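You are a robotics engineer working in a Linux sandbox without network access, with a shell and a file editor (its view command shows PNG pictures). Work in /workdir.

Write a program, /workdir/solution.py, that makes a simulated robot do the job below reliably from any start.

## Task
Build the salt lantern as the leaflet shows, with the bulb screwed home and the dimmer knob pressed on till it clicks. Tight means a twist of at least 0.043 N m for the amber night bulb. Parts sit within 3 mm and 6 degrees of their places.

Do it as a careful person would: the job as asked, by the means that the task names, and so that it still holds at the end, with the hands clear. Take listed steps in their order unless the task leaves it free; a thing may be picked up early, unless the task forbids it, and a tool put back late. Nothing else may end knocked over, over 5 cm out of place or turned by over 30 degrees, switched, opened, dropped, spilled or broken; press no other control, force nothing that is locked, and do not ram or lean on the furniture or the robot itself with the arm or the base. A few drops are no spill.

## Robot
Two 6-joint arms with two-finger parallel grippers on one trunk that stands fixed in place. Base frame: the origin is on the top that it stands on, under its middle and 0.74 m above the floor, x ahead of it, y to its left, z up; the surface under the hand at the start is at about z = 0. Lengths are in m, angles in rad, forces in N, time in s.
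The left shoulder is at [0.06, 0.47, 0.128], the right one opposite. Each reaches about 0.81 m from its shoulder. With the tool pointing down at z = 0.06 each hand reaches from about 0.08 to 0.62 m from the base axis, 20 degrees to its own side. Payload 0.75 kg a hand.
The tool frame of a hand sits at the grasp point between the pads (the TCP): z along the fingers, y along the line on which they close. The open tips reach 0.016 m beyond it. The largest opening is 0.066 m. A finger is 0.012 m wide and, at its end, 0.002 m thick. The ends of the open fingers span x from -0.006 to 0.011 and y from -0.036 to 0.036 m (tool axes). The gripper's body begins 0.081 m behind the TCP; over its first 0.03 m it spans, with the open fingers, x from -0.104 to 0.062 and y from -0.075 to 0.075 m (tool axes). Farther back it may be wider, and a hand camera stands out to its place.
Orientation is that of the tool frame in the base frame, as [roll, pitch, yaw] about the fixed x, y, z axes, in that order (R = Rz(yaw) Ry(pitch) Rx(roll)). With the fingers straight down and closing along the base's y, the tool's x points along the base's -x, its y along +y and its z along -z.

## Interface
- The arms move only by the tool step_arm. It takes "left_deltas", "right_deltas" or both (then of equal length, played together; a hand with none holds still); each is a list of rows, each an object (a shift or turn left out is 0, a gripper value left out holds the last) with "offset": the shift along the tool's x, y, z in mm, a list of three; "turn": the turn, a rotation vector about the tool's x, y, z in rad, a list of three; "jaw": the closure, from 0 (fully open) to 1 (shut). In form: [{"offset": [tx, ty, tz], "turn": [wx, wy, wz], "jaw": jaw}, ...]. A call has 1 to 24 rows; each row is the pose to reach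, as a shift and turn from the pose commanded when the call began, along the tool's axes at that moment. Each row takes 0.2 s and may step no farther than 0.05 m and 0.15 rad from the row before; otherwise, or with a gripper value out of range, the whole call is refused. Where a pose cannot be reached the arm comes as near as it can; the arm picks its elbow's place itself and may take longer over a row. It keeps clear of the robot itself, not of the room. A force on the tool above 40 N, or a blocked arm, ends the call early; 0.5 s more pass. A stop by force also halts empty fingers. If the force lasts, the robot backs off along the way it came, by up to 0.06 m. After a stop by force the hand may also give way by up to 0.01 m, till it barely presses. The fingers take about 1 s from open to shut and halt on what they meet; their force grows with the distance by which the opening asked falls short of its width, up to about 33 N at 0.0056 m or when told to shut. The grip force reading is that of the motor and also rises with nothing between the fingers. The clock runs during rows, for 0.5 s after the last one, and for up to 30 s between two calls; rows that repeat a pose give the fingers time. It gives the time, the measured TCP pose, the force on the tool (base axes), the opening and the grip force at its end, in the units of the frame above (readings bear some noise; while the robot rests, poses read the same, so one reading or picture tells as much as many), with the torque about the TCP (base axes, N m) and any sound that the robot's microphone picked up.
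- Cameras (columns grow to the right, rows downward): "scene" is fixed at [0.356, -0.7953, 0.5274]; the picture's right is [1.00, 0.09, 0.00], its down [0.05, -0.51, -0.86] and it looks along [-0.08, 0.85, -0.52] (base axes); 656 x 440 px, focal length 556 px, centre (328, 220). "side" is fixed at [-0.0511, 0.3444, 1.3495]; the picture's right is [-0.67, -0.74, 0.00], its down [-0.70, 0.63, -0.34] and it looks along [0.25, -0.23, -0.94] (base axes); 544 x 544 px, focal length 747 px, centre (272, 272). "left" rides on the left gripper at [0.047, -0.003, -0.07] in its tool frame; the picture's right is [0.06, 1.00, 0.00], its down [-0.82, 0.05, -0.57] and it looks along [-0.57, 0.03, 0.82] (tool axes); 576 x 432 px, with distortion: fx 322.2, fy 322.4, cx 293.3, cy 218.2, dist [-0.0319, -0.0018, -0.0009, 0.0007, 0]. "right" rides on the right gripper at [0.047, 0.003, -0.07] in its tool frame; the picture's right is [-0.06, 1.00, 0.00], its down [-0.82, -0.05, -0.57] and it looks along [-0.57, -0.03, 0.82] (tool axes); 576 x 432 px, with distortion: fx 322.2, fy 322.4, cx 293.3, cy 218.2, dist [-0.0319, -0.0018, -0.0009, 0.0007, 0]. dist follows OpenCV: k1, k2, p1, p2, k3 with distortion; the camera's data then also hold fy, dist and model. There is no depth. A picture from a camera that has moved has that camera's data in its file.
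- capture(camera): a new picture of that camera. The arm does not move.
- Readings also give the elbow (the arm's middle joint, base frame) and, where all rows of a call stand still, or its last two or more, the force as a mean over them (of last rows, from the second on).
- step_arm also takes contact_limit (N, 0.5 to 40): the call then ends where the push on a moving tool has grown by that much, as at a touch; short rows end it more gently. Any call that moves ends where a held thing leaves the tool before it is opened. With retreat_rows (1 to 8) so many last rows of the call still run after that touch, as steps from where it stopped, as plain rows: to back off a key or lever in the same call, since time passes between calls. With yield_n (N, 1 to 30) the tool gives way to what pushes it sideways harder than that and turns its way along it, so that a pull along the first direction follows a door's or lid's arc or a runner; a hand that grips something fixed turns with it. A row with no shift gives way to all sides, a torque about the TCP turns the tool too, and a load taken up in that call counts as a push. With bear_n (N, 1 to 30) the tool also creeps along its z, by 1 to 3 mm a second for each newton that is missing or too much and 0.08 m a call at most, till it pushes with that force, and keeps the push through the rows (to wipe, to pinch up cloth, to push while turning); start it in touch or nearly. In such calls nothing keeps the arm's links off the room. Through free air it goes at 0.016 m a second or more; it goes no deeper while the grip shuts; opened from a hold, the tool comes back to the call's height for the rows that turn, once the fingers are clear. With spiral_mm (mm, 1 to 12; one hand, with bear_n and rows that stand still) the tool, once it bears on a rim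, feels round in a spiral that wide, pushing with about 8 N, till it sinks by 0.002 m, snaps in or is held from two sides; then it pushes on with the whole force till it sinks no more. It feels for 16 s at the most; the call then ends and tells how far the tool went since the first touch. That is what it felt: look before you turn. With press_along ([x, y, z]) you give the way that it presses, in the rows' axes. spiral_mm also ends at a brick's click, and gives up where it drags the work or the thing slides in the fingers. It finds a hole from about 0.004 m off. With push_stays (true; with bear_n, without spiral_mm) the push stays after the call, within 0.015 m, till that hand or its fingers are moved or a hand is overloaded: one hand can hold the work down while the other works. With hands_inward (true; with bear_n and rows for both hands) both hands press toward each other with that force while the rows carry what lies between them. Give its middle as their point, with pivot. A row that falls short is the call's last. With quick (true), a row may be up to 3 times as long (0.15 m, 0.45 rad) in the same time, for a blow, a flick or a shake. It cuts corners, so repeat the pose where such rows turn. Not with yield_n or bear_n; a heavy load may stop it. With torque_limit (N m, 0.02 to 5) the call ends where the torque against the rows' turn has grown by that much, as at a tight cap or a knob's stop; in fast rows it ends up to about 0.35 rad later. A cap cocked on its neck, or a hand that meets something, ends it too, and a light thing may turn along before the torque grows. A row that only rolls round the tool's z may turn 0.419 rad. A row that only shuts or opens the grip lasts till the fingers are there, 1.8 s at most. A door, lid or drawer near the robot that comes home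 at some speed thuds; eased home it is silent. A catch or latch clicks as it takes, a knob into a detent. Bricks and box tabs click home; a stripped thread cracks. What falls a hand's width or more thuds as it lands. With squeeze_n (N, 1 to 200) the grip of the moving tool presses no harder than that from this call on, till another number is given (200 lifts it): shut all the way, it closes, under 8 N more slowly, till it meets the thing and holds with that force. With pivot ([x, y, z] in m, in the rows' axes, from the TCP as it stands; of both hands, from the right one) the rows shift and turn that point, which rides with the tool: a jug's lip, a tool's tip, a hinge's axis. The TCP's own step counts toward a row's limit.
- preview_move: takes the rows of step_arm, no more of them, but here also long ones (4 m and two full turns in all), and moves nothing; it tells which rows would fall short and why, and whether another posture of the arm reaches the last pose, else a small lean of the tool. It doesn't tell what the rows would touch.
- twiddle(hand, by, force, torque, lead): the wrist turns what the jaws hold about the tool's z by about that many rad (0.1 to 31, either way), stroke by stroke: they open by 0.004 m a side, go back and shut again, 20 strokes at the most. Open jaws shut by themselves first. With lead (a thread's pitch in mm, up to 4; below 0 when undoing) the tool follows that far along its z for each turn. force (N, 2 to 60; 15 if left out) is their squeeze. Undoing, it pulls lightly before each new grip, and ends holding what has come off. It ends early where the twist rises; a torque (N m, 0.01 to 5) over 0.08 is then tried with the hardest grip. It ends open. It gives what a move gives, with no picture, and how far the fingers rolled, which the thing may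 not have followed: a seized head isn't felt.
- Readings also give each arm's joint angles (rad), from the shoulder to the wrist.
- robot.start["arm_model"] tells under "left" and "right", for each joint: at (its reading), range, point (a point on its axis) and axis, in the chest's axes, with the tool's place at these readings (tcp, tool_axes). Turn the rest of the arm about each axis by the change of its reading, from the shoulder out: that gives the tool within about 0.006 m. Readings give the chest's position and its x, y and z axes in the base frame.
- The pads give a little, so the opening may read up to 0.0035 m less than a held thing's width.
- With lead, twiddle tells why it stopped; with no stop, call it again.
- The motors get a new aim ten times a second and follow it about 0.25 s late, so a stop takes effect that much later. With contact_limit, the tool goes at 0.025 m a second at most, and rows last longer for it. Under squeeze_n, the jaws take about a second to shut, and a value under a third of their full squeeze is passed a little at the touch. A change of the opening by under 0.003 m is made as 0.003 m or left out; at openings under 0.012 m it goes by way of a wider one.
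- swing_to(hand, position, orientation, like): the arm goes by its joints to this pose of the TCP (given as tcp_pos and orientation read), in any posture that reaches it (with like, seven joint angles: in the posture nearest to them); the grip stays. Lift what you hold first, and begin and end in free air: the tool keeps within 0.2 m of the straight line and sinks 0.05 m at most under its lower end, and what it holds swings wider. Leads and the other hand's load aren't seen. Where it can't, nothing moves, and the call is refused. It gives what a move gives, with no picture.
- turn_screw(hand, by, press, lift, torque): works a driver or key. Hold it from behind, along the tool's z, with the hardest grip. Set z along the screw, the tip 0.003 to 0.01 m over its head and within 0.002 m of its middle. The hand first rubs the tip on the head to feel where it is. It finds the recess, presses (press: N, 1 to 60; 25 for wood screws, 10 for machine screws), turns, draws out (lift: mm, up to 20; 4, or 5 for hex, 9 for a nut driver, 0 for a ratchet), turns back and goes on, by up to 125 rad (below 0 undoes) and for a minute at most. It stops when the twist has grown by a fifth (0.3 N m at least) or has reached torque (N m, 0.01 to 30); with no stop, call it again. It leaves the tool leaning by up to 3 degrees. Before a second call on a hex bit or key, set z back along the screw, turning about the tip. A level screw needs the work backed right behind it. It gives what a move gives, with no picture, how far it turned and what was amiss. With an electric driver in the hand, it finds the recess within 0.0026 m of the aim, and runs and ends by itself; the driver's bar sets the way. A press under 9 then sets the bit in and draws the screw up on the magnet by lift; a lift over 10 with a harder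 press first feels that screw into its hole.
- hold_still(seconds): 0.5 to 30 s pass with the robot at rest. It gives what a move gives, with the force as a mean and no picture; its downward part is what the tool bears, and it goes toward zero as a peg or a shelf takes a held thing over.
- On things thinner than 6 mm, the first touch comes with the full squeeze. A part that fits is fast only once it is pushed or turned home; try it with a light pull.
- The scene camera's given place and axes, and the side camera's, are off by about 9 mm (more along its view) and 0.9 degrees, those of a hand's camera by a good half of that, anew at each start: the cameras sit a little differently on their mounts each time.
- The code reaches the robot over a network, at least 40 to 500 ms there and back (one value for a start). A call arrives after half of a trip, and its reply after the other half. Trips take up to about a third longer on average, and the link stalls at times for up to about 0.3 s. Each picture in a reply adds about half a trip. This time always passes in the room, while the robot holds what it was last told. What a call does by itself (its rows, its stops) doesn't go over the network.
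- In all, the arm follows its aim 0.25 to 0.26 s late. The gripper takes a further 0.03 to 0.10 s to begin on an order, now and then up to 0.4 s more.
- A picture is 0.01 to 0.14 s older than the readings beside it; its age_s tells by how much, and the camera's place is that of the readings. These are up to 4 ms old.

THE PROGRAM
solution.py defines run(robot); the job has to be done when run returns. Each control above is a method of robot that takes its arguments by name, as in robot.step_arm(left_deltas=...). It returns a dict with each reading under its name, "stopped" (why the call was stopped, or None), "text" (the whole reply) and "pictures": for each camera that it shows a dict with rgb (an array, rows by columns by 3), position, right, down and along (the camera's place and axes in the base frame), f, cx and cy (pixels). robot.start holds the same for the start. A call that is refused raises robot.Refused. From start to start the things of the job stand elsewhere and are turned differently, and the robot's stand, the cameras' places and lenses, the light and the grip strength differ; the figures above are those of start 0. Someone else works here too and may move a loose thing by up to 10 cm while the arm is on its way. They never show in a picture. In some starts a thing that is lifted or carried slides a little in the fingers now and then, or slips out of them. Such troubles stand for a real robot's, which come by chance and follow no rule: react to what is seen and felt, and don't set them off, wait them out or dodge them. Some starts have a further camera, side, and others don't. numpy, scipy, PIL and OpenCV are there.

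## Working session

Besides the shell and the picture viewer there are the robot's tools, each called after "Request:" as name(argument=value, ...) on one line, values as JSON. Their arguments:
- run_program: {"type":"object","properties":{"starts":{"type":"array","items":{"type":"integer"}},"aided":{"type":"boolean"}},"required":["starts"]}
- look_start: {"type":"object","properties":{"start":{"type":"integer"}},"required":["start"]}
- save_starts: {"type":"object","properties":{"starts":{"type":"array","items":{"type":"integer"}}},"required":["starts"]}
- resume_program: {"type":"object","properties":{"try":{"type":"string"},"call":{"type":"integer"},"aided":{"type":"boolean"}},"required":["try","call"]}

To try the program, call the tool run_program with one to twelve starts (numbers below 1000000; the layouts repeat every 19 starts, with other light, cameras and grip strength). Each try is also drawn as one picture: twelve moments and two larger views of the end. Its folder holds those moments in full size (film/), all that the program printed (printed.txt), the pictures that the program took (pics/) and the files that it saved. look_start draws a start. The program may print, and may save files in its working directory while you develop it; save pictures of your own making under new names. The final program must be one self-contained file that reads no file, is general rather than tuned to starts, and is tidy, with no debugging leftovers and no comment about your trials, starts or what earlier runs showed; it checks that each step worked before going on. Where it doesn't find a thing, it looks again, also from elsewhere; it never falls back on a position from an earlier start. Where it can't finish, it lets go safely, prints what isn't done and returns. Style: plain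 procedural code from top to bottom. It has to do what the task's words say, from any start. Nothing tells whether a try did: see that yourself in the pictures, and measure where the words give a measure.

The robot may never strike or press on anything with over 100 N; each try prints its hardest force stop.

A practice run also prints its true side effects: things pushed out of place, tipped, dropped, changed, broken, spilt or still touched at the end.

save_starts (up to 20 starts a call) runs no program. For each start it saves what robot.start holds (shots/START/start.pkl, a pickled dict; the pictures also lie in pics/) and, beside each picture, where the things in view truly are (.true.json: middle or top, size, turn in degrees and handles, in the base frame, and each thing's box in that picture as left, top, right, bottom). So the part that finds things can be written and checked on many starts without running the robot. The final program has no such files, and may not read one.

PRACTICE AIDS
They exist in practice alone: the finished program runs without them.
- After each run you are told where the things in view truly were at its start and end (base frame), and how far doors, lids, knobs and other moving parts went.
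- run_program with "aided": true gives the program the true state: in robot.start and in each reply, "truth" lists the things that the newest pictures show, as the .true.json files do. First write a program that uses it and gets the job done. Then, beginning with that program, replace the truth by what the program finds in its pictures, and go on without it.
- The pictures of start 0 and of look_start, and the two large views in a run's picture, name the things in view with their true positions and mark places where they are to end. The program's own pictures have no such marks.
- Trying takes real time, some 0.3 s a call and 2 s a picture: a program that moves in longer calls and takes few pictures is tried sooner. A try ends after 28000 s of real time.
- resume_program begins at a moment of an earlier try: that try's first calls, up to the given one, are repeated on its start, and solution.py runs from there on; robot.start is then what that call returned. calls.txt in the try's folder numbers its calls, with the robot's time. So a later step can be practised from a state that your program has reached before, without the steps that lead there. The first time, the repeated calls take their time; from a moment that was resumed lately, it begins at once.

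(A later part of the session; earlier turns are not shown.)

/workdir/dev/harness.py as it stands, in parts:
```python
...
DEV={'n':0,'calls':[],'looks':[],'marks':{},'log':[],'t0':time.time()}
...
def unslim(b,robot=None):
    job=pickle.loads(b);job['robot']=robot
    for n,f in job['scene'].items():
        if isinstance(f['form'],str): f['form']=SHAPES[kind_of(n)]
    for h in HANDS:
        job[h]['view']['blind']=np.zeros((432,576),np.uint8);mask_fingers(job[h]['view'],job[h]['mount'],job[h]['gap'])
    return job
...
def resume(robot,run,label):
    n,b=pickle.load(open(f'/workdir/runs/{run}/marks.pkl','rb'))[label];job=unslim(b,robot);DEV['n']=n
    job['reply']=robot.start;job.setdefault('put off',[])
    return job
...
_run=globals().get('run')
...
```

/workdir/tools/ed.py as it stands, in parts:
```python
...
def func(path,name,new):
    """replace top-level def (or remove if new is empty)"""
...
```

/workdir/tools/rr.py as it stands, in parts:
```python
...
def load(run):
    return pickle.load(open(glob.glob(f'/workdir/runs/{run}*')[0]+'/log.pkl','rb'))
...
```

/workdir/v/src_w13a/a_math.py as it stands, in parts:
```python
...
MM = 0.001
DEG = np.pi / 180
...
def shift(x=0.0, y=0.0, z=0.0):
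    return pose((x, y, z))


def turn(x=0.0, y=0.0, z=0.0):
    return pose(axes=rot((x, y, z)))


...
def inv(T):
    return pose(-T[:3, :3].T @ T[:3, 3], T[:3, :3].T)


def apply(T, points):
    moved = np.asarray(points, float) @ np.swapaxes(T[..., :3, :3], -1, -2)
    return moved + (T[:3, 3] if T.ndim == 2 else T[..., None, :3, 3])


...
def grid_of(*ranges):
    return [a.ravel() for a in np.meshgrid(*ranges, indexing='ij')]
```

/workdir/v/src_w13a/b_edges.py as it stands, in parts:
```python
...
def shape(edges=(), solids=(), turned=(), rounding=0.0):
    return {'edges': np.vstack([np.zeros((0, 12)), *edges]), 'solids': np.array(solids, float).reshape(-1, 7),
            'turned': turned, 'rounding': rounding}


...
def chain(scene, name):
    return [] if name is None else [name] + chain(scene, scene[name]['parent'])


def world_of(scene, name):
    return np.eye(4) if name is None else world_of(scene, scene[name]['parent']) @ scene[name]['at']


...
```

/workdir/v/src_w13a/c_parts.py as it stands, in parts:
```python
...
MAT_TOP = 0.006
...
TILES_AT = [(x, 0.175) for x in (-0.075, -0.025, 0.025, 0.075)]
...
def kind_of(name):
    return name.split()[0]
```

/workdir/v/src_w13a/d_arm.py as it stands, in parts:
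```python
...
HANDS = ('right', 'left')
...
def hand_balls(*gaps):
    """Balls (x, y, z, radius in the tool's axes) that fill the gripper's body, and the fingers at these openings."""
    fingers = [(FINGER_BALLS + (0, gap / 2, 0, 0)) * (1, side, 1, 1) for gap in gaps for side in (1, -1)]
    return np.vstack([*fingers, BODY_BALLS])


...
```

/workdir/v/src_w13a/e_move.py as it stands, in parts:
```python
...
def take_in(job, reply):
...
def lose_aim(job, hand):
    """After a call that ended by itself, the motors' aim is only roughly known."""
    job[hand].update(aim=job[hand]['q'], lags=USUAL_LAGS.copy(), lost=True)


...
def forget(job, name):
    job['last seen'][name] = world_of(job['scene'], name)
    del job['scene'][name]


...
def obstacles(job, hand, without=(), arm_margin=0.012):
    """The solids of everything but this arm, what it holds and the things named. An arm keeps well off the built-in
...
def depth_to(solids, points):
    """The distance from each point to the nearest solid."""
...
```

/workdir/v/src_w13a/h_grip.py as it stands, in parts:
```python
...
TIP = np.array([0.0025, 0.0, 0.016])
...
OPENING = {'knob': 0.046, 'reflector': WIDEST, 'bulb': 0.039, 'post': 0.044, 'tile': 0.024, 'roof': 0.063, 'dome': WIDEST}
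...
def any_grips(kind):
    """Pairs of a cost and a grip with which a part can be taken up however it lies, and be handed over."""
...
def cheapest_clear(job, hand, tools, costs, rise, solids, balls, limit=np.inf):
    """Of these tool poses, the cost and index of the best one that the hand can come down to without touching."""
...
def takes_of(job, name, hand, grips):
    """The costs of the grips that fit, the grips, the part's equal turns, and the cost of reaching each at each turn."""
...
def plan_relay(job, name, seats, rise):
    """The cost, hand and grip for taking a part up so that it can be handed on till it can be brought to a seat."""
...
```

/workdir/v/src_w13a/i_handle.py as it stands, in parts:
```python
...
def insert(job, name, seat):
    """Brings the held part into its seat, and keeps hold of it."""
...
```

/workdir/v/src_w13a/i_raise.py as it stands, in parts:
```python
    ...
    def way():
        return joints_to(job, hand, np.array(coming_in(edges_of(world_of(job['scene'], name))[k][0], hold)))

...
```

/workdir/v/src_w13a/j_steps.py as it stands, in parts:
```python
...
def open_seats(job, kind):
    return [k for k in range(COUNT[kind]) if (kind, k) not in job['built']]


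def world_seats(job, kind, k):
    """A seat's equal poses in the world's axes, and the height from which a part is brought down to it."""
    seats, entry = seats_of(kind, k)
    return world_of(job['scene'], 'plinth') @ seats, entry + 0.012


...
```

```bash
cd /workdir; cat src/g_hunt.py; python3 - <<'EOF'
import pickle
m=pickle.load(open('runs/045_start234/marks.pkl','rb'))
print(type(m), [(k, v[0] if isinstance(v,tuple) else None) for k,v in m.items()] if isinstance(m,dict) else len(m))
EOF
grep -n "MARK" runs/045_start234/log.txt; wc -l runs/044_start234/calls.txt
```

```text
# ---------------------------------------------------------------- finding a part that has fallen
# A shot is a camera's pose with its view. A fallen part may lie in any attitude, so several shots are used at once.

BOXES = {'post': (0.013, 0.013, POST_HIGH / 2), 'tile': (0.006, 0.045, TILE_HIGH / 2), 'roof': (0.073, 0.073, ROOF_HIGH / 2)}


def still_life(job, shots):
    """A copy of the job without the arms and the lost parts, with the shots as cameras; and their views."""
    scene = {name: dict(f) for name, f in job['scene'].items()
             if kind_of(chain(job['scene'], name)[-1]) not in HANDS and not (name in PARTS and is_lost(job, name))}
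    scene.update({f'shot {k}': frame(camera) for k, (camera, _) in enumerate(shots)})
    return {**job, 'scene': scene}, {f'shot {k}': view for k, (_, view) in enumerate(shots)}


def unexplained(scene, eye, view):
    """The view with the edges of the known things, and all of the leaflet, blotted out."""
    blind, back = view['blind'].copy(), inv(world_of(scene, eye))
    for name, (points, pixels, normals) in visible_edges(scene, eye, view).items():
        along = normals[:, ::-1] * (1, -1) * 0.0025 * view['focal'][0] / apply(back @ world_of(scene, name), points)[:, 2:]
        cv2.polylines(blind, np.int32(np.rint(np.stack([pixels - along, pixels + along], 1))), False, 1, 4)
    sheet = apply(back @ world_of(scene, 'leaflet'), SHAPES['leaflet']['edges'][:, :3])
    if (sheet[:, 2] > 0.03).any():
        cv2.fillConvexPoly(blind, cv2.convexHull(np.int32(project(view, sheet[sheet[:, 2] > 0.03]))), 1)
    return {**{key: value for key, value in view.items() if isinstance(key, str)}, 'blind': blind}


def long_edges(view, count):
    """The ends, in pixels, of the longest straight edges that are not blotted out."""
    planes = cv2.split(np.uint8(np.clip(view['image'], 0, 255)))
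    lines = [cv2.createLineSegmentDetector().detect(plane)[0] for plane in (planes[0], planes[2])]
    ends = np.vstack([np.zeros((1, 2, 2))] + [found.reshape(-1, 2, 2) for found in lines if found is not None])
    pixels = ends[:, :1] + np.linspace(0, 1, 12)[:, None] * (ends[:, 1:] - ends[:, :1])
    way = np.broadcast_to(ends[:, 1:] - ends[:, :1], pixels.shape)
    scores = np.linalg.norm(way[:, 0], axis=1) * edge_score(view, pixels, way[..., ::-1] * (1, -1), 3)
    return ends[best_few(scores, ends.mean(1), 4, count)]


def clearness(shot, points, tangents, slack):
    """How clear an edge each of these points (world's axes) lies on."""
    camera, view = shot
    pixels = project(view, apply(inv(camera), points))
    way = project(view, apply(inv(camera), points + 0.1 * MM * tangents)) - pixels
    return edge_score(view, pixels[..., None, :], way[..., None, ::-1] * (1, -1), slack)


def edges_in_space(shots):
    """The two ends of straight edges that the shots agree on."""
    heights = np.column_stack(grid_of(*[np.arange(0.002, 0.16, 0.003)] * 2))[..., None]
    for shot in shots:
        for pixels in long_edges(shot[1], 10):
            ends = on_level(shot[1], shot[0], pixels, heights)
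            way = ends[:, 1:] - ends[:, :1]
            points = ends[:, :1] + np.linspace(0, 1, 10)[:, None] * way
            scores = sum(clearness(other, points, unit(way), 3).mean(1) for other in shots if other is not shot)
            scores[np.linalg.norm(way[:, 0], axis=1) > 0.16] = -np.inf
            yield from ends[best_few(scores - heights.sum(1)[:, 0], heights[..., 0], 0.008, 2)]


def box_guesses(kind, shots):
    """Poses of a post, a tile or the roof that have one of its long edges on an edge of the shots, with their scores."""
    half = np.array(BOXES[kind])
    rows = prism(rectangle(0, 0, 2 * half[0], 2 * half[1]), 0, 2 * half[2], 10 * MM)
    tips = [pose(half * (1, 1, 2) - half[axis] * np.eye(3)[axis], np.roll(np.eye(3), 2 - axis, 1))
            for axis in range(3) if half[axis] > 0.04]
    for ends in edges_in_space(shots):
        along, length = unit(ends[1] - ends[0]), np.linalg.norm(ends[1] - ends[0])
        across = unit(np.cross(along, (0.11, 0.23, 0.97)))
        play = np.clip(half.max() - length / 2, 0, 0.04) + 0.004
        step, roll, flip = grid_of(np.arange(-play, play, 0.003), np.arange(60) * 6 * DEG, (0, np.pi))
        lines = (pose(ends.mean(0), np.column_stack([across, np.cross(along, across), along]))
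                 @ flat(0.0, 0.0, step, roll) @ pose(axes=spun(flip, 0)))
        poses = np.vstack([lines @ inv(tip) for tip in tips])
        poses = poses[apply(poses, rows[:, :3])[..., 2].min(1) > -0.004]
        points, axes = apply(poses, rows[:, :3]), np.swapaxes(poses[:, :3, :3], 1, 2)
        scores = np.zeros(len(poses))
        for shot in shots:
            sight = unit(shot[0][:3, 3] - points)
            facing = np.maximum((sight * (rows[:, 6:9] @ axes)).sum(2), (sight * (rows[:, 9:12] @ axes)).sum(2)) > 0.04
            scores += (facing * clearness(shot, points, rows[:, 3:6] @ axes, 3)).sum(1)
        yield from ((scores[i], poses[i]) for i in np.argsort(-scores)[:1])


def box_poses(still, views, kind):
    """The likeliest poses of a post, a tile or the roof, in all the turns that leave its bulk the same."""
    scene, middle = still['scene'], shift(z=BOXES[kind][2])
    shots = [(world_of(scene, eye), unexplained(scene, eye, view)) for eye, view in views.items()]
    solids = obstacles(still, None)
    guesses = [guess for guess in box_guesses(kind, shots) if depth_to(solids, (guess[1] @ middle)[None, :3, 3])[0] > 0]
    if not guesses:
        return []
    scores, poses = (np.array(column) for column in zip(*guesses))
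    turns = [middle @ turn(x=flip) @ turn(z=k * np.pi / 2) @ inv(middle)
             for flip in (0, np.pi)[:1 + (kind != 'tile')] for k in range(4 if kind == 'post' else 1)]
    places = np.c_[(poses @ middle)[:, :3, 3], 0.04 * np.abs(poses[:, :3, 0 if kind == 'tile' else 2])]
    return [poses[i] @ other for i in best_few(scores, places, 0.004, 5) for other in turns]


def round_poses(still, views, kind):
    """The likeliest poses of a round part, in each attitude that it can rest in and at each level that can bear it."""
    storeys = [(0.004, RACK_TOP, MAT_TOP + PLINTH_HIGH)]
    if is_roofed(still):
        storeys.append((world_of(still['scene'], 'roof')[2, 3] + ROOF_HIGH,))
    poses = []
    for (eye, view), rest, levels in product(views.items(), RESTS[kind], storeys):
        camera = world_of(still['scene'], eye)
        points, tangents = outline_of(SHAPES[kind], apply(inv(rest), 0.35 * UP))
        points = apply(rest, points)
        marks = np.c_[points[:, :2], np.full(len(points), points[:, 2].mean()), tangents @ rest[:3, :3].T]
        yaws = [0.0] if abs(rest[2, 2]) > 0.99 else np.arange(0, 360, 10) * DEG
        for place, level in product(search(view, camera, marks[::2], levels[0], yaws, TABLE, 10, cell=1.5 * MM), levels):
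            at = pose((camera[:3, 3] - place[:3, 3]) * (level - levels[0]) / camera[2, 3]) @ place @ rest
            hues = [hue_share(other, world_of(still['scene'], name), kind, at) for name, other in views.items()]
            poses.append((np.sum(hues) * (np.sort(hues)[-2] > 0.4), at))
    return [at for hue, at in sorted(poses, key=lambda pair: -pair[0])[:24 * len(storeys)] if hue]


def hunt(job, name, shots):
    """Enters a lost part if the shots show it."""
    kind = kind_of(name)
    still, views = still_life(job, shots)
    poses = (box_poses if kind in BOXES else round_poses)(still, views, kind)
    solids = obstacles(still, None)
    for f in try_poses(still, views, name, poses, doubt_of(4, 4, 6, 6 * (kind in BOXES)), (8, 4, 3)):
        core = apply(still['scene']['board']['at'] @ f['at'], SHAPES[kind]['solids'][:1, :3])
        if f['support'] > 0.62 and f['count'] > 60 and depth_to(solids, core)[0] > 0:
            at = f['at'] @ TILE_OVER if kind == 'tile' and f['at'][2, 2] < 0 else f['at']
            put(job, name, unsunk(kind, at), doubt_of(1.5, 1.5, 1.5, 1.5 * (kind in BOXES)))
            job['scene'][name]['fallen'] = True
            return True
    return False


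def find_fallen(job, name, last):
    """Looks for a lost part from three sides at a time: round the point where it was last, on the lantern's roof, and
    farther off."""
    centres = [(last[0] + x, last[1] + y, 0) for x, y in ((0, 0), (0, 0), (-0.12, 0), (0, 0.16), (0, -0.16), (0.1, 0))]
    if is_roofed(job):
        centres.insert(1, world_of(job['scene'], 'roof')[:3, 3])
    for centre in centres:
        spots = patch(-0.1, 0.1, -0.1, 0.1, 0.02) + centre
        hand = 'right' if spots[:, 1].mean() < 0.05 else 'left'
        park(job, OTHER[hand])
        set_jaw(job, hand, WIDEST)
        shots = []
        for heights in ((80, 70, 60), (60, 50, 70), (55, 65, 45)):
            if go_to_look(job, hand, spots, (0.32, 0.28, 0.37), np.array(heights) * DEG, avoid=job['looked from']):
                view = look(job, hand)[hand + ' eye']
                shots.append((world_of(job['scene'], hand + ' eye'), view))
                job['looked from'] = job['looked from'][-3:] + [shots[-1][0][:3, 3]]
        if not is_lost(job, name) or (len(shots) > 1 and hunt(job, name, shots)):
            return True
    return False
<class 'dict'> [('step 1', 52), ('knob held', 63), ('knob in', 78), ('step 2', 82), ('step 3', 97), ('step 4', 107), ('reflector held', 125), ('reflector in', 141), ('step 5', 145), ('bulb held', 176), ('bulb in', 187), ('step 6', 193), ('step 7', 229), ('post 2 held', 242), ('post 2 in', 257), ('step 8', 261), ('post 3 held', 272), ('post 3 in', 287), ('step 9', 291), ('post 0 held', 304), ('post 0 in', 320), ('step 10', 324), ('post 1 held', 336), ('post 1 in', 350), ('step 11', 354), ('tile 0 held', 367), ('tile 0 in', 382), ('step 12', 386), ('tile 1 held', 397), ('tile 1 in', 417), ('step 13', 421), ('tile 2 held', 433), ('tile 2 in', 452), ('step 14',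 456), ('tile 3 held', 468), ('tile 3 in', 484), ('step 15', 488), ('roof held', 501), ('roof in', 516), ('step 16', 520), ('dome held', 531), ('dome in', 554)]
5:[52] MARK step 1 cpu 32.50 wall 108.66
14:[63] MARK knob held cpu 33.25 wall 124.36
23:[78] MARK knob in cpu 35.91 wall 165.25
25:[82] MARK step 2 cpu 36.27 wall 169.95
30:[97] MARK step 3 cpu 36.52 wall 189.47
37:[107] MARK step 4 cpu 36.99 wall 202.70
45:[125] MARK reflector held cpu 43.54 wall 235.16
55:[141] MARK reflector in cpu 47.41 wall 273.82
57:[145] MARK step 5 cpu 47.85 wall 278.22
72:[176] MARK bulb held cpu 53.05 wall 336.48
80:[187] MARK bulb in cpu 54.42 wall 362.76
83:[193] MARK step 6 cpu 54.76 wall 416.59
90:[229] MARK step 7 cpu 56.07 wall 515.21
96:[242] MARK post 2 held cpu 57.87 wall 535.36
105:[257] MARK post 2 in cpu 59.92 wall 578.82
107:[261] MARK step 8 cpu 60.23 wall 583.68
113:[272] MARK post 3 held cpu 61.17 wall 599.42
122:[287] MARK post 3 in cpu 63.72 wall 643.03
124:[291] MARK step 9 cpu 64.04 wall 648.01
130:[304] MARK post 0 held cpu 65.30 wall 671.45
139:[320] MARK post 0 in cpu 69.24 wall 718.85
141:[324] MARK step 10 cpu 69.66 wall 724.36
147:[336] MARK post 1 held cpu 71.01 wall 744.65
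156:[350] MARK post 1 in cpu 72.36 wall 782.29
158:[354] MARK step 11 cpu 72.62 wall 788.07
165:[367] MARK tile 0 held cpu 73.84 wall 810.76
175:[382] MARK tile 0 in cpu 75.24 wall 854.19
177:[386] MARK step 12 cpu 75.63 wall 859.20
183:[397] MARK tile 1 held cpu 76.52 wall 876.93
197:[417] MARK tile 1 in cpu 80.81 wall 935.96
199:[421] MARK step 13 cpu 81.17 wall 941.02
205:[433] MARK tile 2 held cpu 82.60 wall 960.04
219:[452] MARK tile 2 in cpu 84.75 wall 1001.92
221:[456] MARK step 14 cpu 85.11 wall 1007.38
228:[468] MARK tile 3 held cpu 85.89 wall 1024.72
238:[484] MARK tile 3 in cpu 87.87 wall 1063.45
240:[488] MARK step 15 cpu 88.23 wall 1067.85
246:[501] MARK roof held cpu 88.97 wall 1085.42
255:[516] MARK roof in cpu 92.52 wall 1118.26
257:[520] MARK step 16 cpu 92.87 wall 1122.88
263:[531] MARK dome held cpu 93.44 wall 1137.31
279:[554] MARK dome in cpu 97.33 wall 1185.57
493 runs/044_start234/calls.txt
```

```bash
cd /workdir; sed -n 405,493p runs/044_start234/calls.txt | tr '\n' ';' ; echo; grep -n "def obstacles" -A40 src/e_move.py; grep -n "def forget" -A14 src/*.py | cut -d- -f3-; grep -n "def is_lost" -A5 src/*.py; cat dev/full.py dev/lay.py | head -70
```

```text
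405 969.8 s step_arm;406 971.0 s step_arm;407 972.2 s step_arm;408 974.5 s step_arm;409 974.6 s capture;410 981.2 s step_arm;411 982.1 s step_arm;412 987.7 s step_arm;413 989.5 s step_arm;414 990.4 s step_arm;415 992.8 s step_arm;416 992.9 s capture;417 993.0 s capture;418 995.3 s step_arm;419 997.5 s step_arm;420 997.6 s capture;421 997.7 s capture;422 1001.5 s step_arm;423 1001.6 s capture;424 1001.8 s capture;425 1008.1 s step_arm;426 1010.5 s step_arm;427 1012.1 s step_arm;428 1012.1 s capture;429 1012.3 s capture;430 1013.9 s step_arm;431 1016.8 s step_arm;432 1016.9 s capture;433 1017.0 s capture;434 1023.5 s step_arm;435 1025.4 s step_arm;436 1027.0 s step_arm;437 1032.7 s step_arm;438 1032.8 s capture;439 1038.0 s step_arm;440 1038.2 s capture;441 1045.4 s step_arm;442 1046.3 s step_arm;443 1046.4 s capture;444 1051.8 s step_arm;445 1058.1 s step_arm;446 1058.2 s capture;447 1063.0 s step_arm;448 1063.1 s capture;449 1068.2 s step_arm;450 1068.3 s capture;451 1073.5 s step_arm;452 1077.8 s step_arm;453 1077.9 s capture;454 1084.8 s step_arm;455 1084.8 s capture;456 1090.8 s step_arm;457 1090.9 s capture;458 1096.0 s step_arm;459 1101.0 s step_arm;460 1101.1 s capture;461 1106.9 s step_arm;462 1107.0 s capture;463 1112.4 s step_arm;464 1112.5 s capture;465 1117.8 s step_arm;466 1124.1 s step_arm;467 1124.2 s capture;468 1129.1 s step_arm;469 1129.3 s capture;470 1134.5 s step_arm;471 1134.6 s capture;472 1139.8 s step_arm;473 1143.6 s step_arm;474 1143.7 s capture;475 1149.7 s step_arm;476 1149.8 s capture;477 1155.5 s step_arm;478 1155.6 s capture;479 1160.4 s step_arm;480 1167.2 s step_arm;481 1167.2 s capture;482 1171.9 s step_arm;483 1172.0 s capture;484 1177.2 s step_arm;485 1177.2 s capture;486 1182.4 s step_arm;487 1187.1 s step_arm;488 1187.2 s capture;489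 1193.2 s step_arm;490 1193.2 s capture;491 1199.0 s step_arm;492 1199.0 s capture;493 1207.5 s step_arm;
169:def obstacles(job, hand, without=(), arm_margin=0.012):
170-    """The solids of everything but this arm, what it holds and the things named. An arm keeps well off the built-in
171-    roof while the dome is lost, since it may lie there."""
172-    scene, rows = job['scene'], []
173-    for name, f in scene.items():
174-        if f['form'] is not None and name not in without and kind_of(chain(scene, name)[-1]) != hand:
175-            T = world_of(scene, name)
176-            wider = arm_margin if kind_of(name) in HANDS else f.get('margin', 0.0)
177-            if hand and name == 'roof' and is_roofed(job) and is_lost(job, 'dome'):
178-                wider = 0.045
179-            rows += [np.r_[apply(T, s[:3]), T[:3, :3].ravel(), s[3:6] + wider, s[6]] for s in f['form']['solids']]
180-    return np.array(rows)
181-
182-
183-def depth_to(solids, points):
184-    """The distance from each point to the nearest solid."""
185-    axes = solids[:, 3:12].reshape(-1, 3, 3)
186-    local = np.abs((points @ axes.transpose(1, 0, 2).reshape(3, -1)).reshape(len(points), -1, 3)
187-                   - np.einsum('mi,mij->mj', solids[:, :3], axes))
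188-    out = local - solids[:, 12:15]
189-    is_round = solids[:, 15] > 0
190-    out[:, is_round, 0] = np.hypot(local[:, is_round, 0], local[:, is_round, 1]) - solids[is_round, 12]
191-    out[:, is_round, 1] = -1
192-    return (np.sqrt((np.maximum(out, 0) ** 2).sum(2)) + np.minimum(out.max(2), 0)).min(1)
193-
194-
195-def part_balls(kind, at):
196-    solids = SHAPES[kind]['solids']
197-    low, high = (solids[:, :3] - solids[:, 3:6]).min(0), (solids[:, :3] + solids[:, 3:6]).max(0)
198-    points = np.column_stack(grid_of(*[np.linspace(a, b, int((b - a) / 0.03) + 2) for a, b in zip(low, high)]))
199-    return np.c_[apply(at, points), np.full(len(points), 0.004)]
200-
201-
202-def load_balls(job, hand):
203-    """Balls that cover what the hand holds, in the tool's axes."""
204-    name = load_of(job, hand)
205-    return part_balls(kind_of(name), job['scene'][name]['at']) if name else np.zeros((0, 4))
206-
207-
208-def clearances(job, hand, q, solids, balls):
209-    """For each row of joint angles, how near the arm with these balls on its tool comes to the solids."""
src/e_move.py:51:def forget(job, name):
    job['last seen'][name] = world_of(job['scene'], name)
    del job['scene'][name]


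def check_load(job, hand):
    name = load_of(job, hand)
    if name and job[hand]['gap'] < job['scene'][name]['width'] - 0.007:
        forget(job, name)
        raise Setback(f'the {kind_of(name)} slipped out of the fingers')


def send(job, hand, aims, jaw=None, **options):
    """Plays joint aims as rows. Tells whether all of them ran."""
    arm = job[hand]
src/g_find.py:128:def is_lost(job, name):
src/g_find.py-129-    return not is_known(job, name) and name not in job['built'].values() and name != held_part(job)
src/g_find.py-130-
src/g_find.py-131-
src/g_find.py-132-def is_roofed(job):
src/g_find.py-133-    return 'roof' in job['built'].values()
@spy
def check_built(old,job):
    m=missed_parts(job)
    old(job)
    if m: log('CHECKED',m,[(n in job['built'].values(),round(job['scene'][n]['support'],2),job['scene'][n]['count']) for n in m])
def lay_tile(job,x,y,yaw,level=0.0):
    """practice only: takes the next tile and lets it topple so that its middle ends near x,y"""
    name=held_part(job) or take_part(job,'tile');hand=job['scene'][name]['parent'];best=None
    for extra in np.arange(0,360,15)*DEG:
      for tip in (18*DEG,-18*DEG):
        at=flat(x,y,level+0.008,yaw*DEG+extra)@shift(-0.05*np.sign(tip))@turn(y=tip)
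        tool=at@inv(job['scene'][name]['at']);q=joints_to(job,hand,tool)
        c=strain_of(q)+strain_of(joints_to(job,hand,tool@shift(z=-0.06)))+0.3*abs(wrap(extra,np.pi))
        if clearances(job,hand,q,fixed_obstacles(job,hand,name),hand_balls(0.04))[0]<0.01: continue
        if best is None or c<best[0]: best=(c,tool)
    demand(best is not None and np.isfinite(best[0]),'cannot lay');tool=best[1];log('lay',hand,best[0])
    travel(job,hand,joints_to(job,hand,shift(z=0.03)@tool));slide(job,hand,tool,0.005)
    forget(job,name);job['last seen'][name]=flat(x,y,0.0);draw_back(job,hand,0.03,0.07);lift(job,hand,0.06)
    return name,hand
def true_tile(job,c,hand):
    job['robot'].capture(camera=hand);a=list(DEV['truth']);job['robot'].capture(camera='scene')
    t=min([t for t in a+DEV['truth'] if 'tile' in t['name'] and t['centre'][2]<0.045] or [None],key=lambda t:t and np.linalg.norm(np.array(t['centre'])[:2]-c[:2]))
    log('TILE',t and (np.array(t['centre'])*1e3,t['yaw'],t['tilt']));return t

def snap(job,label):
    job['robot'].capture(camera='scene')
    log('   SNAP',label,[(np.round(np.array(t['centre'])*1e3).astype(int).tolist(),t['yaw'],t['tilt']) for t in DEV['truth'] if 'tile' in t['name'] and abs(t['centre'][2]-.056)>.0015],*[(apply(true_tool(job,h),TIP)*1e3,state(job,h)) for h in HANDS if true_tool(job,h)[2,3]<0.14])
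@spy
def plan_raising(old,job,name):
    c,k,g=old(job,name);side=edges_of(world_of(job['scene'],name))[k][0]
    log('PLAN tile at',apply(world_of(job['scene'],name),(0,0,.05))*1e3,'cost',c,side[:3,3]*1e3,yaw_of(side)/DEG,'->',g is not None and (g[:3,3]*1e3,round(yaw_of(g)/DEG)));snap(job,'plan');return c,k,g
@spy
def come_to_edge(old,job,name,k,hand,gap,hold):
    r=old(job,name,k,hand,gap,hold);log('EDGE',hand,gap,six_of(inv(levelled(r[0])@hold)@true_tool(job,hand))*SIX);return r
@spy
def tip_up(old,job,name,k):
    DEV['tipping']=1
    try: return old(job,name,k)
    finally: DEV['tipping']=0;snap(job,'tipped')
@spy
def tipping(old,side,across,roll,tilt):
    DEV['tilt']=(roll/DEG,tilt/DEG);return old(side,across,roll,tilt)
@spy
def send(old,job,hand,aims,*a,**kw):
    r=old(job,hand,aims,*a,**kw)
    if DEV.get('tipping') and true_tool(job,hand)[2,3]<0.14: snap(job,f"send {len(aims)} {r} {np.round(DEV['tilt'])}")
    return r
```

```bash
cd /workdir; sed -n '/^def travel/,$p' src/e_move.py; cat tools/pics.py; ls runs/044_start234/pics | grep png | tail -32 | tr '\n' ' '
```

```text
def travel(job, hand, goal, **options):
    """Goes round everything to these readings. Tells whether it got there."""
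    for _ in range(2):
        if job[hand]['lost']:
            renew_aim(job, hand)
        route = find_route(job, hand, goal)
        if route is None:
            return False
        job[hand]['lags'] = (job[hand]['lags'] + USUAL_LAGS) / 2
        if glide(job, hand, route, rest=2, **options):
            return True
    return False
"""pics.py RUN call... : the pictures of a clean run, by the numbers in calls.txt"""
import sys,glob,cv2
sys.path.insert(0,'/workdir/tools')
from mont import mont
def files(run):
    fs=sorted(glob.glob(f'/workdir/runs/{run}/pics/*.png'),key=lambda f:int(f.split('/')[-1].split('_')[0]))
    fs=[f for f in fs if int(f.split('/')[-1].split('_')[0])>0]
    caps=[int(l.split()[0]) for l in open(f'/workdir/runs/{run}/calls.txt') if 'capture' in l]
    return dict(zip(caps[::-1],fs[::-1]))
if __name__=='__main__':
    F=files(sys.argv[1]);ns=[min(k for k in F if k>=int(n)) for n in sys.argv[2:]]
    mont([cv2.imread(F[n]) for n in ns],3,0.85,'/workdir/v/a.png',[f"{n} {F[n].split('_')[-1][:-4]}" for n in ns])
472_left.png 473_right.png 475_left.png 476_right.png 480_left.png 481_right.png 484_left.png 485_right.png 491_left.png 493_left.png 496_left.png 499_left.png 501_left.png 503_left.png 507_left.png 509_left.png 511_left.png 514_left.png 516_left.png 518_left.png 521_left.png 523_left.png 525_left.png 529_left.png 531_left.png 533_left.png 536_left.png 538_left.png 540_left.png 543_left.png 545_left.png 548_left.png 
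```

```bash
cd /workdir; python3 tools/pics.py 044_start234 428 432 433 438 440 443 446 448 450; sed -n '/^def clearances/,/^def travel/p' src/e_move.py; sed -n 1,45p dev/full.py
```

```text
def clearances(job, hand, q, solids, balls):
    """For each row of joint angles, how near the arm with these balls on its tool comes to the solids."""
    elbow, wrist, tool = true_links(job['fix'], hand, np.atleast_2d(q))
    crook = SHOULDER[hand] + spun(np.atleast_2d(q)[:, 0], 2) @ spun(np.atleast_2d(q)[:, 1], 1) @ (UPPER_ARM * UP)
    limbs = np.stack([wrist + part * (elbow - wrist) for part in np.linspace(0.15, 1, 6)] + [crook], 1)
    points = np.concatenate([apply(tool, balls[:, :3]), limbs], 1)
    radii = np.r_[balls[:, 3], np.full(7, 0.045)]
    return (depth_to(solids, points.reshape(-1, 3)).reshape(len(points), -1) - radii).min(1)


def grow_route(dice, starts, goals, is_free):
    """Grows a tree of random steps from the ways that lead out of each end, till the two meet."""
    trees = starts, goals
    for k in range(900):
        grown, other = trees[k % 2], trees[1 - k % 2]
        aim = dice.normal(trees[dice.integers(2)][0][0], dice.choice((0.3, 0.8)))
        way = min(grown, key=lambda way: np.abs(way[-1] - aim).sum())
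        step = way[-1] + (aim - way[-1]) * min(1, 0.3 / np.abs(aim - way[-1]).max())
        if np.isfinite(strain_of(step)) and is_free(way[-1], step):
            grown.append(way + [step])
            back = min(other, key=lambda way: np.abs(way[-1] - step).sum())
            if is_free(step, back[-1]):
                return (grown[-1] + back[::-1])[::1 - 2 * (k % 2)]
    return None


def straightened(route, is_free):
    """The stops of a route after its first, without those that can be left out."""
    stops, at = [], 0
    while at < len(route) - 1:
        at = next(k for k in range(len(route) - 1, at, -1) if k == at + 1 or is_free(route[at], route[k]))
        stops.append(route[at])
    return stops


def find_route(job, hand, goal):
    """Joint angles to go through that keep clear of everything, or None."""
    start = job[hand]['q']
    solids = obstacles(job, hand)
    balls = np.vstack([hand_balls(job[hand]['gap']), load_balls(job, hand)])
    at_start, at_goal = clearances(job, hand, np.array([start, goal]), solids, balls)

    def is_free(a, b):
        steps = in_steps(hand, a, b, 0.015)
        tcp = links_of(hand, np.vstack([steps, start, goal]))[2][:, :3, 3]
        need = np.minimum(at_start + 0.25 * np.linalg.norm(tcp[:-2] - tcp[-2], axis=1),
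                          at_goal + 0.25 * np.linalg.norm(tcp[:-2] - tcp[-1], axis=1))
        need = np.minimum(need - 0.002, 0.025)
        return all((clearances(job, hand, steps[k::4], solids, balls) > need[k::4]).all()
                   for k in range(min(4, len(steps))))

    def raised(q):
        tool = true_tool(job, hand, q)
        inward = unit((SHOULDER[hand] - tool[:3, 3]) * (1, 1, 0))
        ways = (UP, UP + 0.5 * inward, UP + 1.2 * inward, -tool[:3, 2])
        ups = [joints_to(job, hand, pose(rise * way) @ tool) for rise in (0.03, 0.07, 0.12, 0.18) for way in ways]
        return [q] + [up for up in ups if np.isfinite(strain_of(up)) and is_free(q, up)]

    if is_free(start, goal):
        return [goal]
    outs, ins = raised(start), raised(goal)
    pairs = sorted([(a, b) for a in outs for b in ins], key=lambda p: np.abs(p[0] - start).sum() + np.abs(p[1] - goal).sum())
    for a, b in pairs[1:60]:
        if is_free(a, b):
            return [a, b, goal]
    route = grow_route(job['dice'], [[start, a] for a in outs], [[goal, b] for b in ins], is_free)
    return route and straightened(route, is_free)


def travel(job, hand, goal, **options):
@spy
def check_built(old,job):
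    m=missed_parts(job)
    old(job)
    if m: log('CHECKED',m,[(n in job['built'].values(),round(job['scene'][n]['support'],2),job['scene'][n]['count']) for n in m])
```

View /workdir/v/a.png

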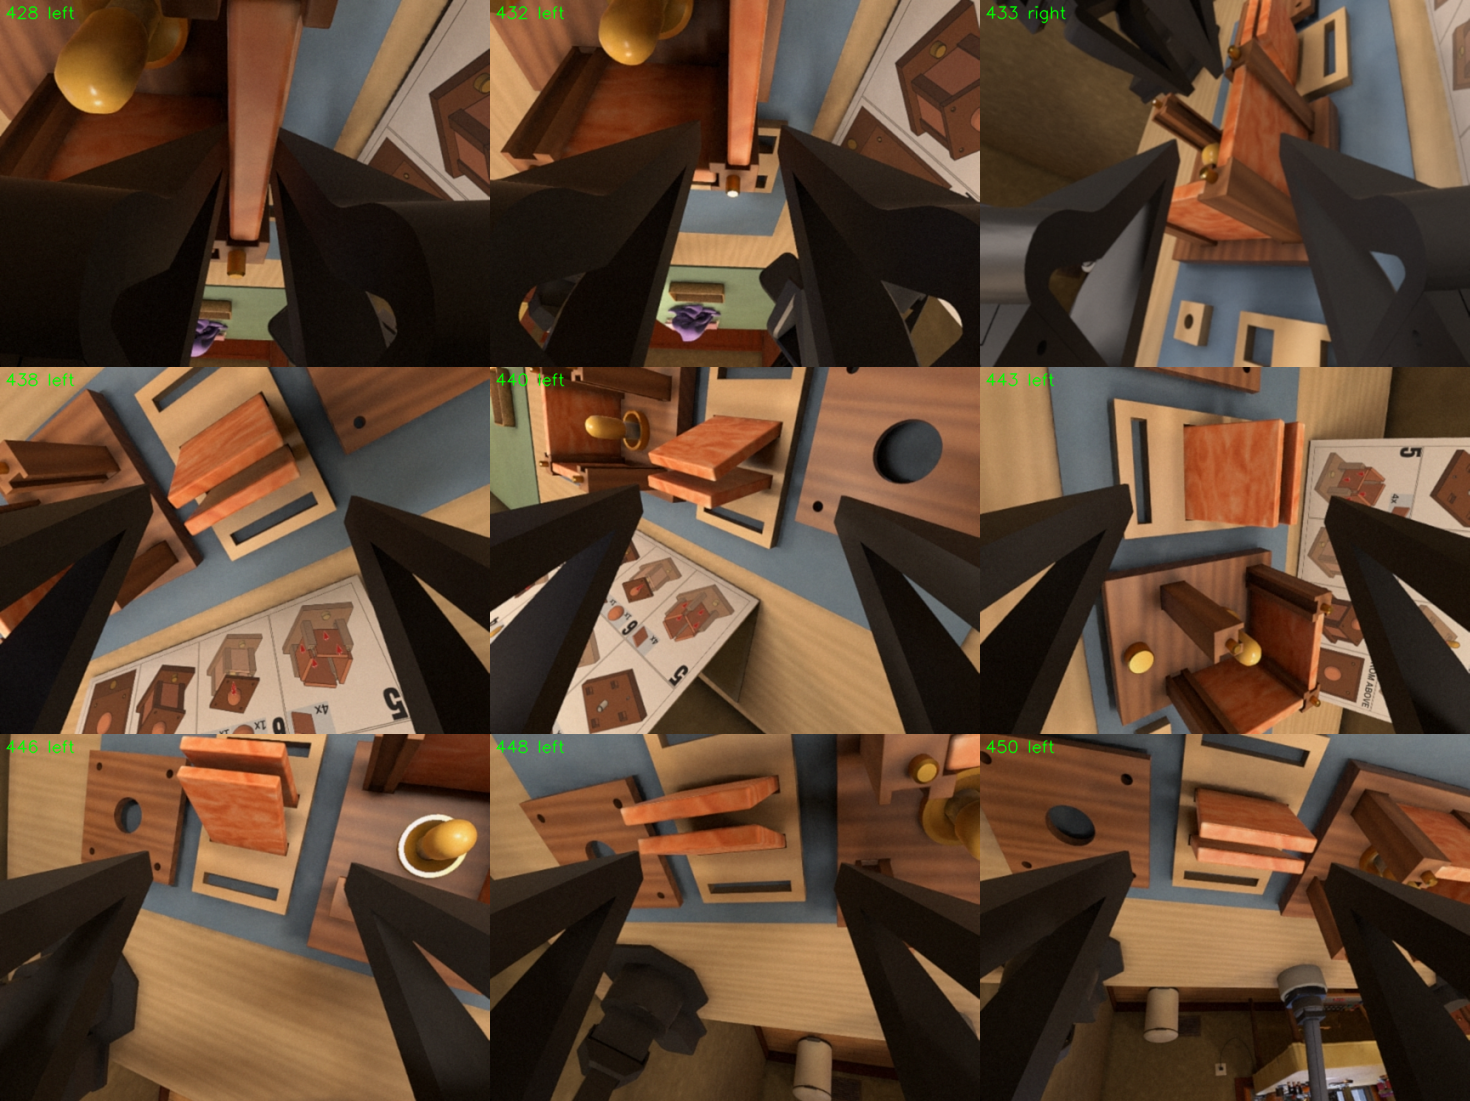

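```bash
cd /workdir; python3 - <<'EOF'
import sys;sys.path.insert(0,'tools')
from ed import *
func('src/h_grip.py','fixed_obstacles','''
def fixed_obstacles(job, hand, *names):
    return obstacles(job, hand, [n for n in job['scene'] if n in names or kind_of(chain(job['scene'], n)[-1]) in HANDS])
''')
func('src/h_grip.py','ways_to_take','''
def tip_costs(job, tools, gap, names):
    """For each tool pose, a cost for how narrowly the fingertips pass these parts on their way to it."""
    solids = obstacles(job, None, [name for name in job['scene'] if name not in names])
    tips = np.column_stack(grid_of((-0.002, 0.007), (-gap / 2 - MM, gap / 2 + MM), TIP[2] - np.arange(0, 0.07, 0.003)))
    room = depth_to(solids, apply(tools, tips).reshape(-1, 3)).reshape(*tools.shape[:-2], -1).min(-1)
    return np.where(room > MM, 12 * np.maximum(0, 1 - room / 0.008) ** 2, np.inf)


def ways_to_take(job, name, yielding=()):
    """Triples of a cost, a hand and a grip with which a part can be taken up as it lies, cheapest first. If loose tiles
    hem a tile in, only the fingertips have to pass them: the fingers' backs ease them aside."""
    kind, at = kind_of(name), world_of(job['scene'], name)
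    found = []
    for hand in HANDS:
        solids, balls = fixed_obstacles(job, hand, name, *yielding), hand_balls(OPENING[kind])
        base, holds, spins, costs = takes_of(job, name, hand, any_grips(kind))
        tools = at @ spins @ holds[:, None]
        costs = costs + base[:, None] + 2 * (1 + tools[..., 2, 2])
        if yielding:
            costs += tip_costs(job, tools, OPENING[kind], yielding)
        for g in np.argsort(costs.min(1))[:40]:
            cost, i = cheapest_clear(job, hand, tools[g], costs[g], 0.03, solids, balls)
            if i is not None:
                found.append((cost, hand, spins[i] @ holds[g]))
    loose = [other for other in job['scene'] if kind_of(other) == kind and other not in (name, *job['built'].values())]
    if kind == 'tile' and loose and not found and not yielding:
        return ways_to_take(job, name, loose)
    return sorted(found, key=lambda way: way[0])
''')
EOF
cat > tools/t_crowd.py <<'EOF'
import sys;sys.path.insert(0,'/workdir/tools')
from rr import *
import time
np.set_printoptions(precision=1,suppress=True,linewidth=200)
n,b=pickle.load(open('/workdir/runs/045_start234/marks.pkl','rb'))['step 13']
for lean,lean2,dx in ((25,8,0),(25,0,0),(28,8,0),(30,8,0),(20,8,0),(15,8,0),(20,0,0.008)):
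    job=unslim(b);sc=job['scene']
    sc['tile 3']['at']=shift(*TILES_AT[1],MAT_TOP+0.003)@shift(dx)@turn(y=lean*DEG)
    sc['tile 2']['at']=shift(*TILES_AT[2],MAT_TOP)@turn(y=-lean2*DEG)
    top=apply(inv(world_of(sc,'tile 2'))@world_of(sc,'tile 3'),(0.006,0,0.1))
    print('lean',lean,lean2,'gap',-top[0]*1e3-6,TILES_AT[1],TILES_AT[2])
    for name in ('tile 3','tile 2'):
        t=time.time();w=ways_to_take(job,name)
        k=open_seats(job,'tile')[0];r=plan_relay(job,name,*world_seats(job,'tile',k))
        print('  ',name,len(w),[(round(c,1),h,round(np.degrees(np.arccos(-hold[2,2]))),(hold[:3,3]*1e3).round()) for c,h,hold in w[:3]],'relay',r[:2],r[2] is not None and r[2][:3,3]*1e3,round(time.time()-t,1))
EOF
python3 tools/t_crowd.py
```

```text
lean 25 8 gap -16.400042774976914 (-0.025, 0.175) (0.025, 0.175)
   tile 3 0 [] relay (inf, None) False 0.3
   tile 2 0 [] relay (inf, None) False 0.3
lean 25 0 gap -3.6996728962898575 (-0.025, 0.175) (0.025, 0.175)
   tile 3 0 [] relay (inf, None) False 0.3
   tile 2 0 [] relay (inf, None) False 0.3
lean 28 8 gap -20.536743061298665 (-0.025, 0.175) (0.025, 0.175)
   tile 3 0 [] relay (inf, None) False 0.2
   tile 2 0 [] relay (inf, None) False 0.3
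lean 30 8 gap -23.19832792000782 (-0.025, 0.175) (0.025, 0.175)
   tile 3 0 [] relay (inf, None) False 0.2
   tile 2 0 [] relay (inf, None) False 0.3
lean 20 8 gap -9.148957701544289 (-0.025, 0.175) (0.025, 0.175)
   tile 3 0 [] relay (inf, None) False 0.3
   tile 2 0 [] relay (inf, None) False 0.3
lean 15 8 gap -1.5002578354436649 (-0.025, 0.175) (0.025, 0.175)
   tile 3 0 [] relay (inf, None) False 0.3
   tile 2 0 [] relay (inf, None) False 0.3
lean 20 0 gap -3.8401700572822888 (-0.025, 0.175) (0.025, 0.175)
   tile 3 0 [] relay (inf, None) False 0.3
   tile 2 0 [] relay (inf, None) False 0.3
```

```bash
cd /workdir; sed -i 's/for lean,lean2,dx in .*/for lean,lean2,dx in ((22,-8,0),(24,-8,0),(26,-8,0),(20,0,0),(16,0,0),(12,0,0),(12,0,0.008)):/' tools/t_crowd.py; python3 tools/t_crowd.py
cat > dev/e12.py <<'EOF'
def experiment(robot):
    job=resume(robot,'045_start234','step 13');DEV['n']=438
    take_in(job,robot.start)
    for h in HANDS: lose_aim(job,h)
    for n in ('tile 2','tile 3'):
        forget(job,n);job['last seen'][n]=shift(0.35,0.228,0)
    globals()['new_job']=lambda r:job;globals()['survey']=lambda j:None
    _run(robot)
EOF
cat tools/build.py; grep -n "^def take_in" -A18 src/e_move.py
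```

```text
lean 22 -8 gap 13.916958822336 (-0.025, 0.175) (0.025, 0.175)
   tile 3 20 [(np.float64(1.9), 'left', 45, array([-0., 11., 64.])), (np.float64(1.9), 'left', 45, array([-0., 25., 78.])), (np.float64(2.0), 'left', 45, array([ 0., 14., 61.]))] relay (np.float64(10.19266352692372), 'left') [-0.  11.3 64.1] 1.6
   tile 2 20 [(np.float64(0.5), 'left', 0, array([ 0.,  2., 88.])), (np.float64(0.5), 'left', 0, array([ 0., -2., 88.])), (np.float64(0.5), 'left', 0, array([ 0.,  2., 68.]))] relay (np.float64(8.792841783591877), 'left') [ 0.  2. 88.] 3.8
lean 24 -8 gap 10.59961698262892 (-0.025, 0.175) (0.025, 0.175)
   tile 3 20 [(np.float64(2.3), 'left', 60, array([-0., 15., 61.])), (np.float64(2.3), 'left', 60, array([-0., 32., 71.])), (np.float64(4.5), 'left', 45, array([-0., 25., 78.]))] relay (np.float64(11.605686972219885), 'left') [-0.  31.9 70.7] 5.8
   tile 2 20 [(np.float64(1.7), 'left', 60, array([-0., 15., 61.])), (np.float64(1.8), 'left', 60, array([-0., 32., 71.])), (np.float64(3.0), 'left', 0, array([ 0.,  2., 68.]))] relay (np.float64(11.450653127417754), 'left') [-0.  14.6 60.7] 7.5
lean 26 -8 gap 7.322884204693089 (-0.025, 0.175) (0.025, 0.175)
   tile 3 4 [(np.float64(2.5), 'left', 60, array([-0., 15., 61.])), (np.float64(2.6), 'left', 60, array([-0., 32., 71.])), (np.float64(10.8), 'left', 45, array([-0., 11., 64.]))] relay (np.float64(11.854617901184731), 'left') [-0.  31.9 70.7] 5.5
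   tile 2 17 [(np.float64(4.9), 'left', 60, array([-0., 15., 61.])), (np.float64(5.1), 'left', 60, array([-0., 32., 71.])), (np.float64(8.5), 'left', 0, array([ 0., -2., 88.]))] relay (np.float64(14.092791494976371), 'left') [-0.  14.6 60.7] 2.1
lean 20 0 gap 4.159829942717662 (-0.025, 0.175) (0.025, 0.175)
   tile 3 2 [(np.float64(3.9), 'left', 60, array([-0., 15., 61.])), (np.float64(4.1), 'left', 60, array([-0., 32., 71.]))] relay (np.float64(13.674552838400814), 'left') [-0.  14.6 60.7] 7.2
   tile 2 2 [(np.float64(5.8), 'left', 60, array([-0., 15., 61.])), (np.float64(6.0), 'left', 60, array([-0., 32., 71.]))] relay (np.float64(15.520432043562742), 'left') [-0.  14.6 60.7] 7.3
lean 16 0 gap 10.66869424267016 (-0.025, 0.175) (0.025, 0.175)
   tile 3 24 [(np.float64(1.9), 'left', 60, array([-0., 15., 61.])), (np.float64(1.9), 'left', 60, array([-0., 32., 71.])), (np.float64(3.9), 'left', 45, array([-0., 25., 78.]))] relay (np.float64(11.593159309344452), 'left') [-0.  31.9 70.7] 7.7
   tile 2 21 [(np.float64(1.0), 'left', 60, array([-0., 15., 61.])), (np.float64(1.0), 'left', 60, array([-0., 32., 71.])), (np.float64(2.4), 'left', 0, array([ 0.,  2., 88.]))] relay (np.float64(10.727508937831773), 'left') [-0.  31.9 70.7] 8.5
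lean 12 0 gap 17.339945313821218 (-0.025, 0.175) (0.025, 0.175)
   tile 3 24 [(np.float64(0.7), 'left', 0, array([ 0., -2., 68.])), (np.float64(0.7), 'left', 0, array([ 0.,  2., 68.])), (np.float64(0.7), 'left', 0, array([ 0., -2., 88.]))] relay (np.float64(9.049200032987361), 'left') [ 0. -2. 68.] 5.1
   tile 2 21 [(np.float64(0.0), 'left', 0, array([ 0., -2., 68.])), (np.float64(0.0), 'left', 0, array([ 0.,  2., 68.])), (np.float64(0.0), 'left', 0, array([ 0., -2., 88.]))] relay (np.float64(8.381760162001694), 'left') [ 0. -2. 68.] 5.6
lean 12 0 gap 9.339945313821268 (-0.025, 0.175) (0.025, 0.175)
   tile 3 24 [(np.float64(1.8), 'left', 60, array([-0., 15., 61.])), (np.float64(1.8), 'left', 60, array([-0., 32., 71.])), (np.float64(5.7), 'left', 0, array([ 0., -2., 68.]))] relay (np.float64(11.516716110100413), 'left') [-0.  14.6 60.7] 7.3
   tile 2 21 [(np.float64(1.2), 'left', 60, array([-0., 15., 61.])), (np.float64(1.3), 'left', 60, array([-0., 32., 71.])), (np.float64(4.6), 'left', 0, array([ 0.,  2., 68.]))] relay (np.float64(10.977729487515003), 'left') [-0.  14.6 60.7] 7.6
import sys,glob
parts=[open(f).read().rstrip('\n') for f in sorted(glob.glob('/workdir/src/[a-z]_*.py'))]
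if len(sys.argv)>1: parts+=[open(f'/workdir/dev/{n}.py').read() for n in ['harness','common']+sys.argv[1:]]
open('/workdir/solution.py','w').write('\n\n\n'.join(parts)+'\n')
compile(open('/workdir/solution.py').read(),'solution.py','exec')
18:def take_in(job, reply):
19-    job['reply'] = reply
20-    listen(job, reply)
21-    for hand in HANDS:
22-        job[hand]['q'] = joints_of(hand, read_tool(reply, hand))
23-        job[hand]['gap'] = reply[hand + '_finger_gap']
24-    place_arms(job)
25-    return reply
26-
27-
28-def lose_aim(job, hand):
29-    """After a call that ended by itself, the motors' aim is only roughly known."""
30-    job[hand].update(aim=job[hand]['q'], lags=USUAL_LAGS.copy(), lost=True)
31-
32-
33-def renew_aim(job, hand):
34-    """Makes the motors' aim known again, in free air."""
35-    arm = job[hand]
36-    tool = links_of(hand, arm['q'])[2]
```

```bash
cd /workdir; sed -i "s/DEV\['n'\]=438/DEV['n']=437/" dev/e12.py; python3 tools/build.py lay full e12
```

```text
(no output)
```

Request:
resume_program(try="044_start234", call=437, aided=true)

```text
start 234: the program ran to its end; ended at 1333 s after 111 calls; force stops 9, the hardest at 49 N; side effects: none; picture: runs/046_start234/film.png
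truly, at the start (base frame, m): lantern plinth middle [0.332, 0.053, 0.034], turned -91.0 degrees; brass reflector middle [0.216, -0.159, 0.012], turned 176.0 degrees; grooved post middle [0.363, -0.097, 0.069], turned -91.0 degrees; grooved post middle [0.362, -0.167, 0.069], turned -91.0 degrees; grooved post middle [0.433, -0.098, 0.069], turned -91.0 degrees; grooved post middle [0.432, -0.168, 0.069], turned -91.0 degrees; salt tile middle [0.278, 0.229, 0.056], turned -91.0 degrees; salt tile middle [0.328, 0.228, 0.056], turned -91.0 degrees; salt tile middle [0.378, 0.228, 0.056], turned -91.0 degrees; salt tile middle [0.428, 0.227, 0.056], turned -91.0 degrees; lantern roof middle [0.335, 0.388, 0.026], turned -91.0 degrees; salt dome middle [0.195, -0.256, 0.025], turned 61.0 degrees; amber night bulb middle [0.417, -0.353, 0.019], turned -143.0 degrees; brass dimmer knob middle [0.372, -0.336, 0.014], turned 54.0 degrees; project board middle [0.35, 0.053, 0.011], turned -91.0 degrees; lantern leaflet middle [0.616, 0.064, 0.133], turned -92.0 degrees
truly, at the end (base frame, m): lantern plinth middle [0.332, 0.054, 0.034], turned -91.0 degrees; brass reflector middle [0.35, 0.053, 0.042], turned -4.0 degrees; grooved post middle [0.405, 0.107, 0.085], turned -1.0 degrees; grooved post middle [0.297, 0.108, 0.085], turned 89.0 degrees; grooved post middle [0.295, 0.0, 0.085], turned 179.0 degrees; grooved post middle [0.404, -0.001, 0.085], turned -91.0 degrees; salt tile middle [0.349, -0.002, 0.086], turned 179.0 degrees; salt tile middle [0.35, 0.227, 0.059], turned -91.0 degrees; salt tile middle [0.386, 0.225, 0.056], turned -91.0 degrees; salt tile middle [0.406, 0.053, 0.086], turned -90.0 degrees; lantern roof middle [0.336, 0.388, 0.026],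 turned -91.0 degrees; salt dome middle [0.194, -0.257, 0.025], turned 60.0 degrees; brass dimmer knob middle [0.254, 0.054, 0.044], turned 159.0 degrees; tray middle [0.306, -0.8, 0.018], turned -90.0 degrees
Setback: the fingers did not get hold of the tile.
Setback: the fingers did not get hold of the tile.
Setback: the fingers did not get hold of the tile.
Setback: the fingers did not get hold of the tile.
Setback: the fingers did not get hold of the tile.
Setback: the fingers did not get hold of the tile.
Setback: the fingers did not get hold of the tile.
Setback: the fingers did not get hold of the tile.
Setback: the fingers did not get hold of the tile.
Not done: tile, tile, roof, dome.
```

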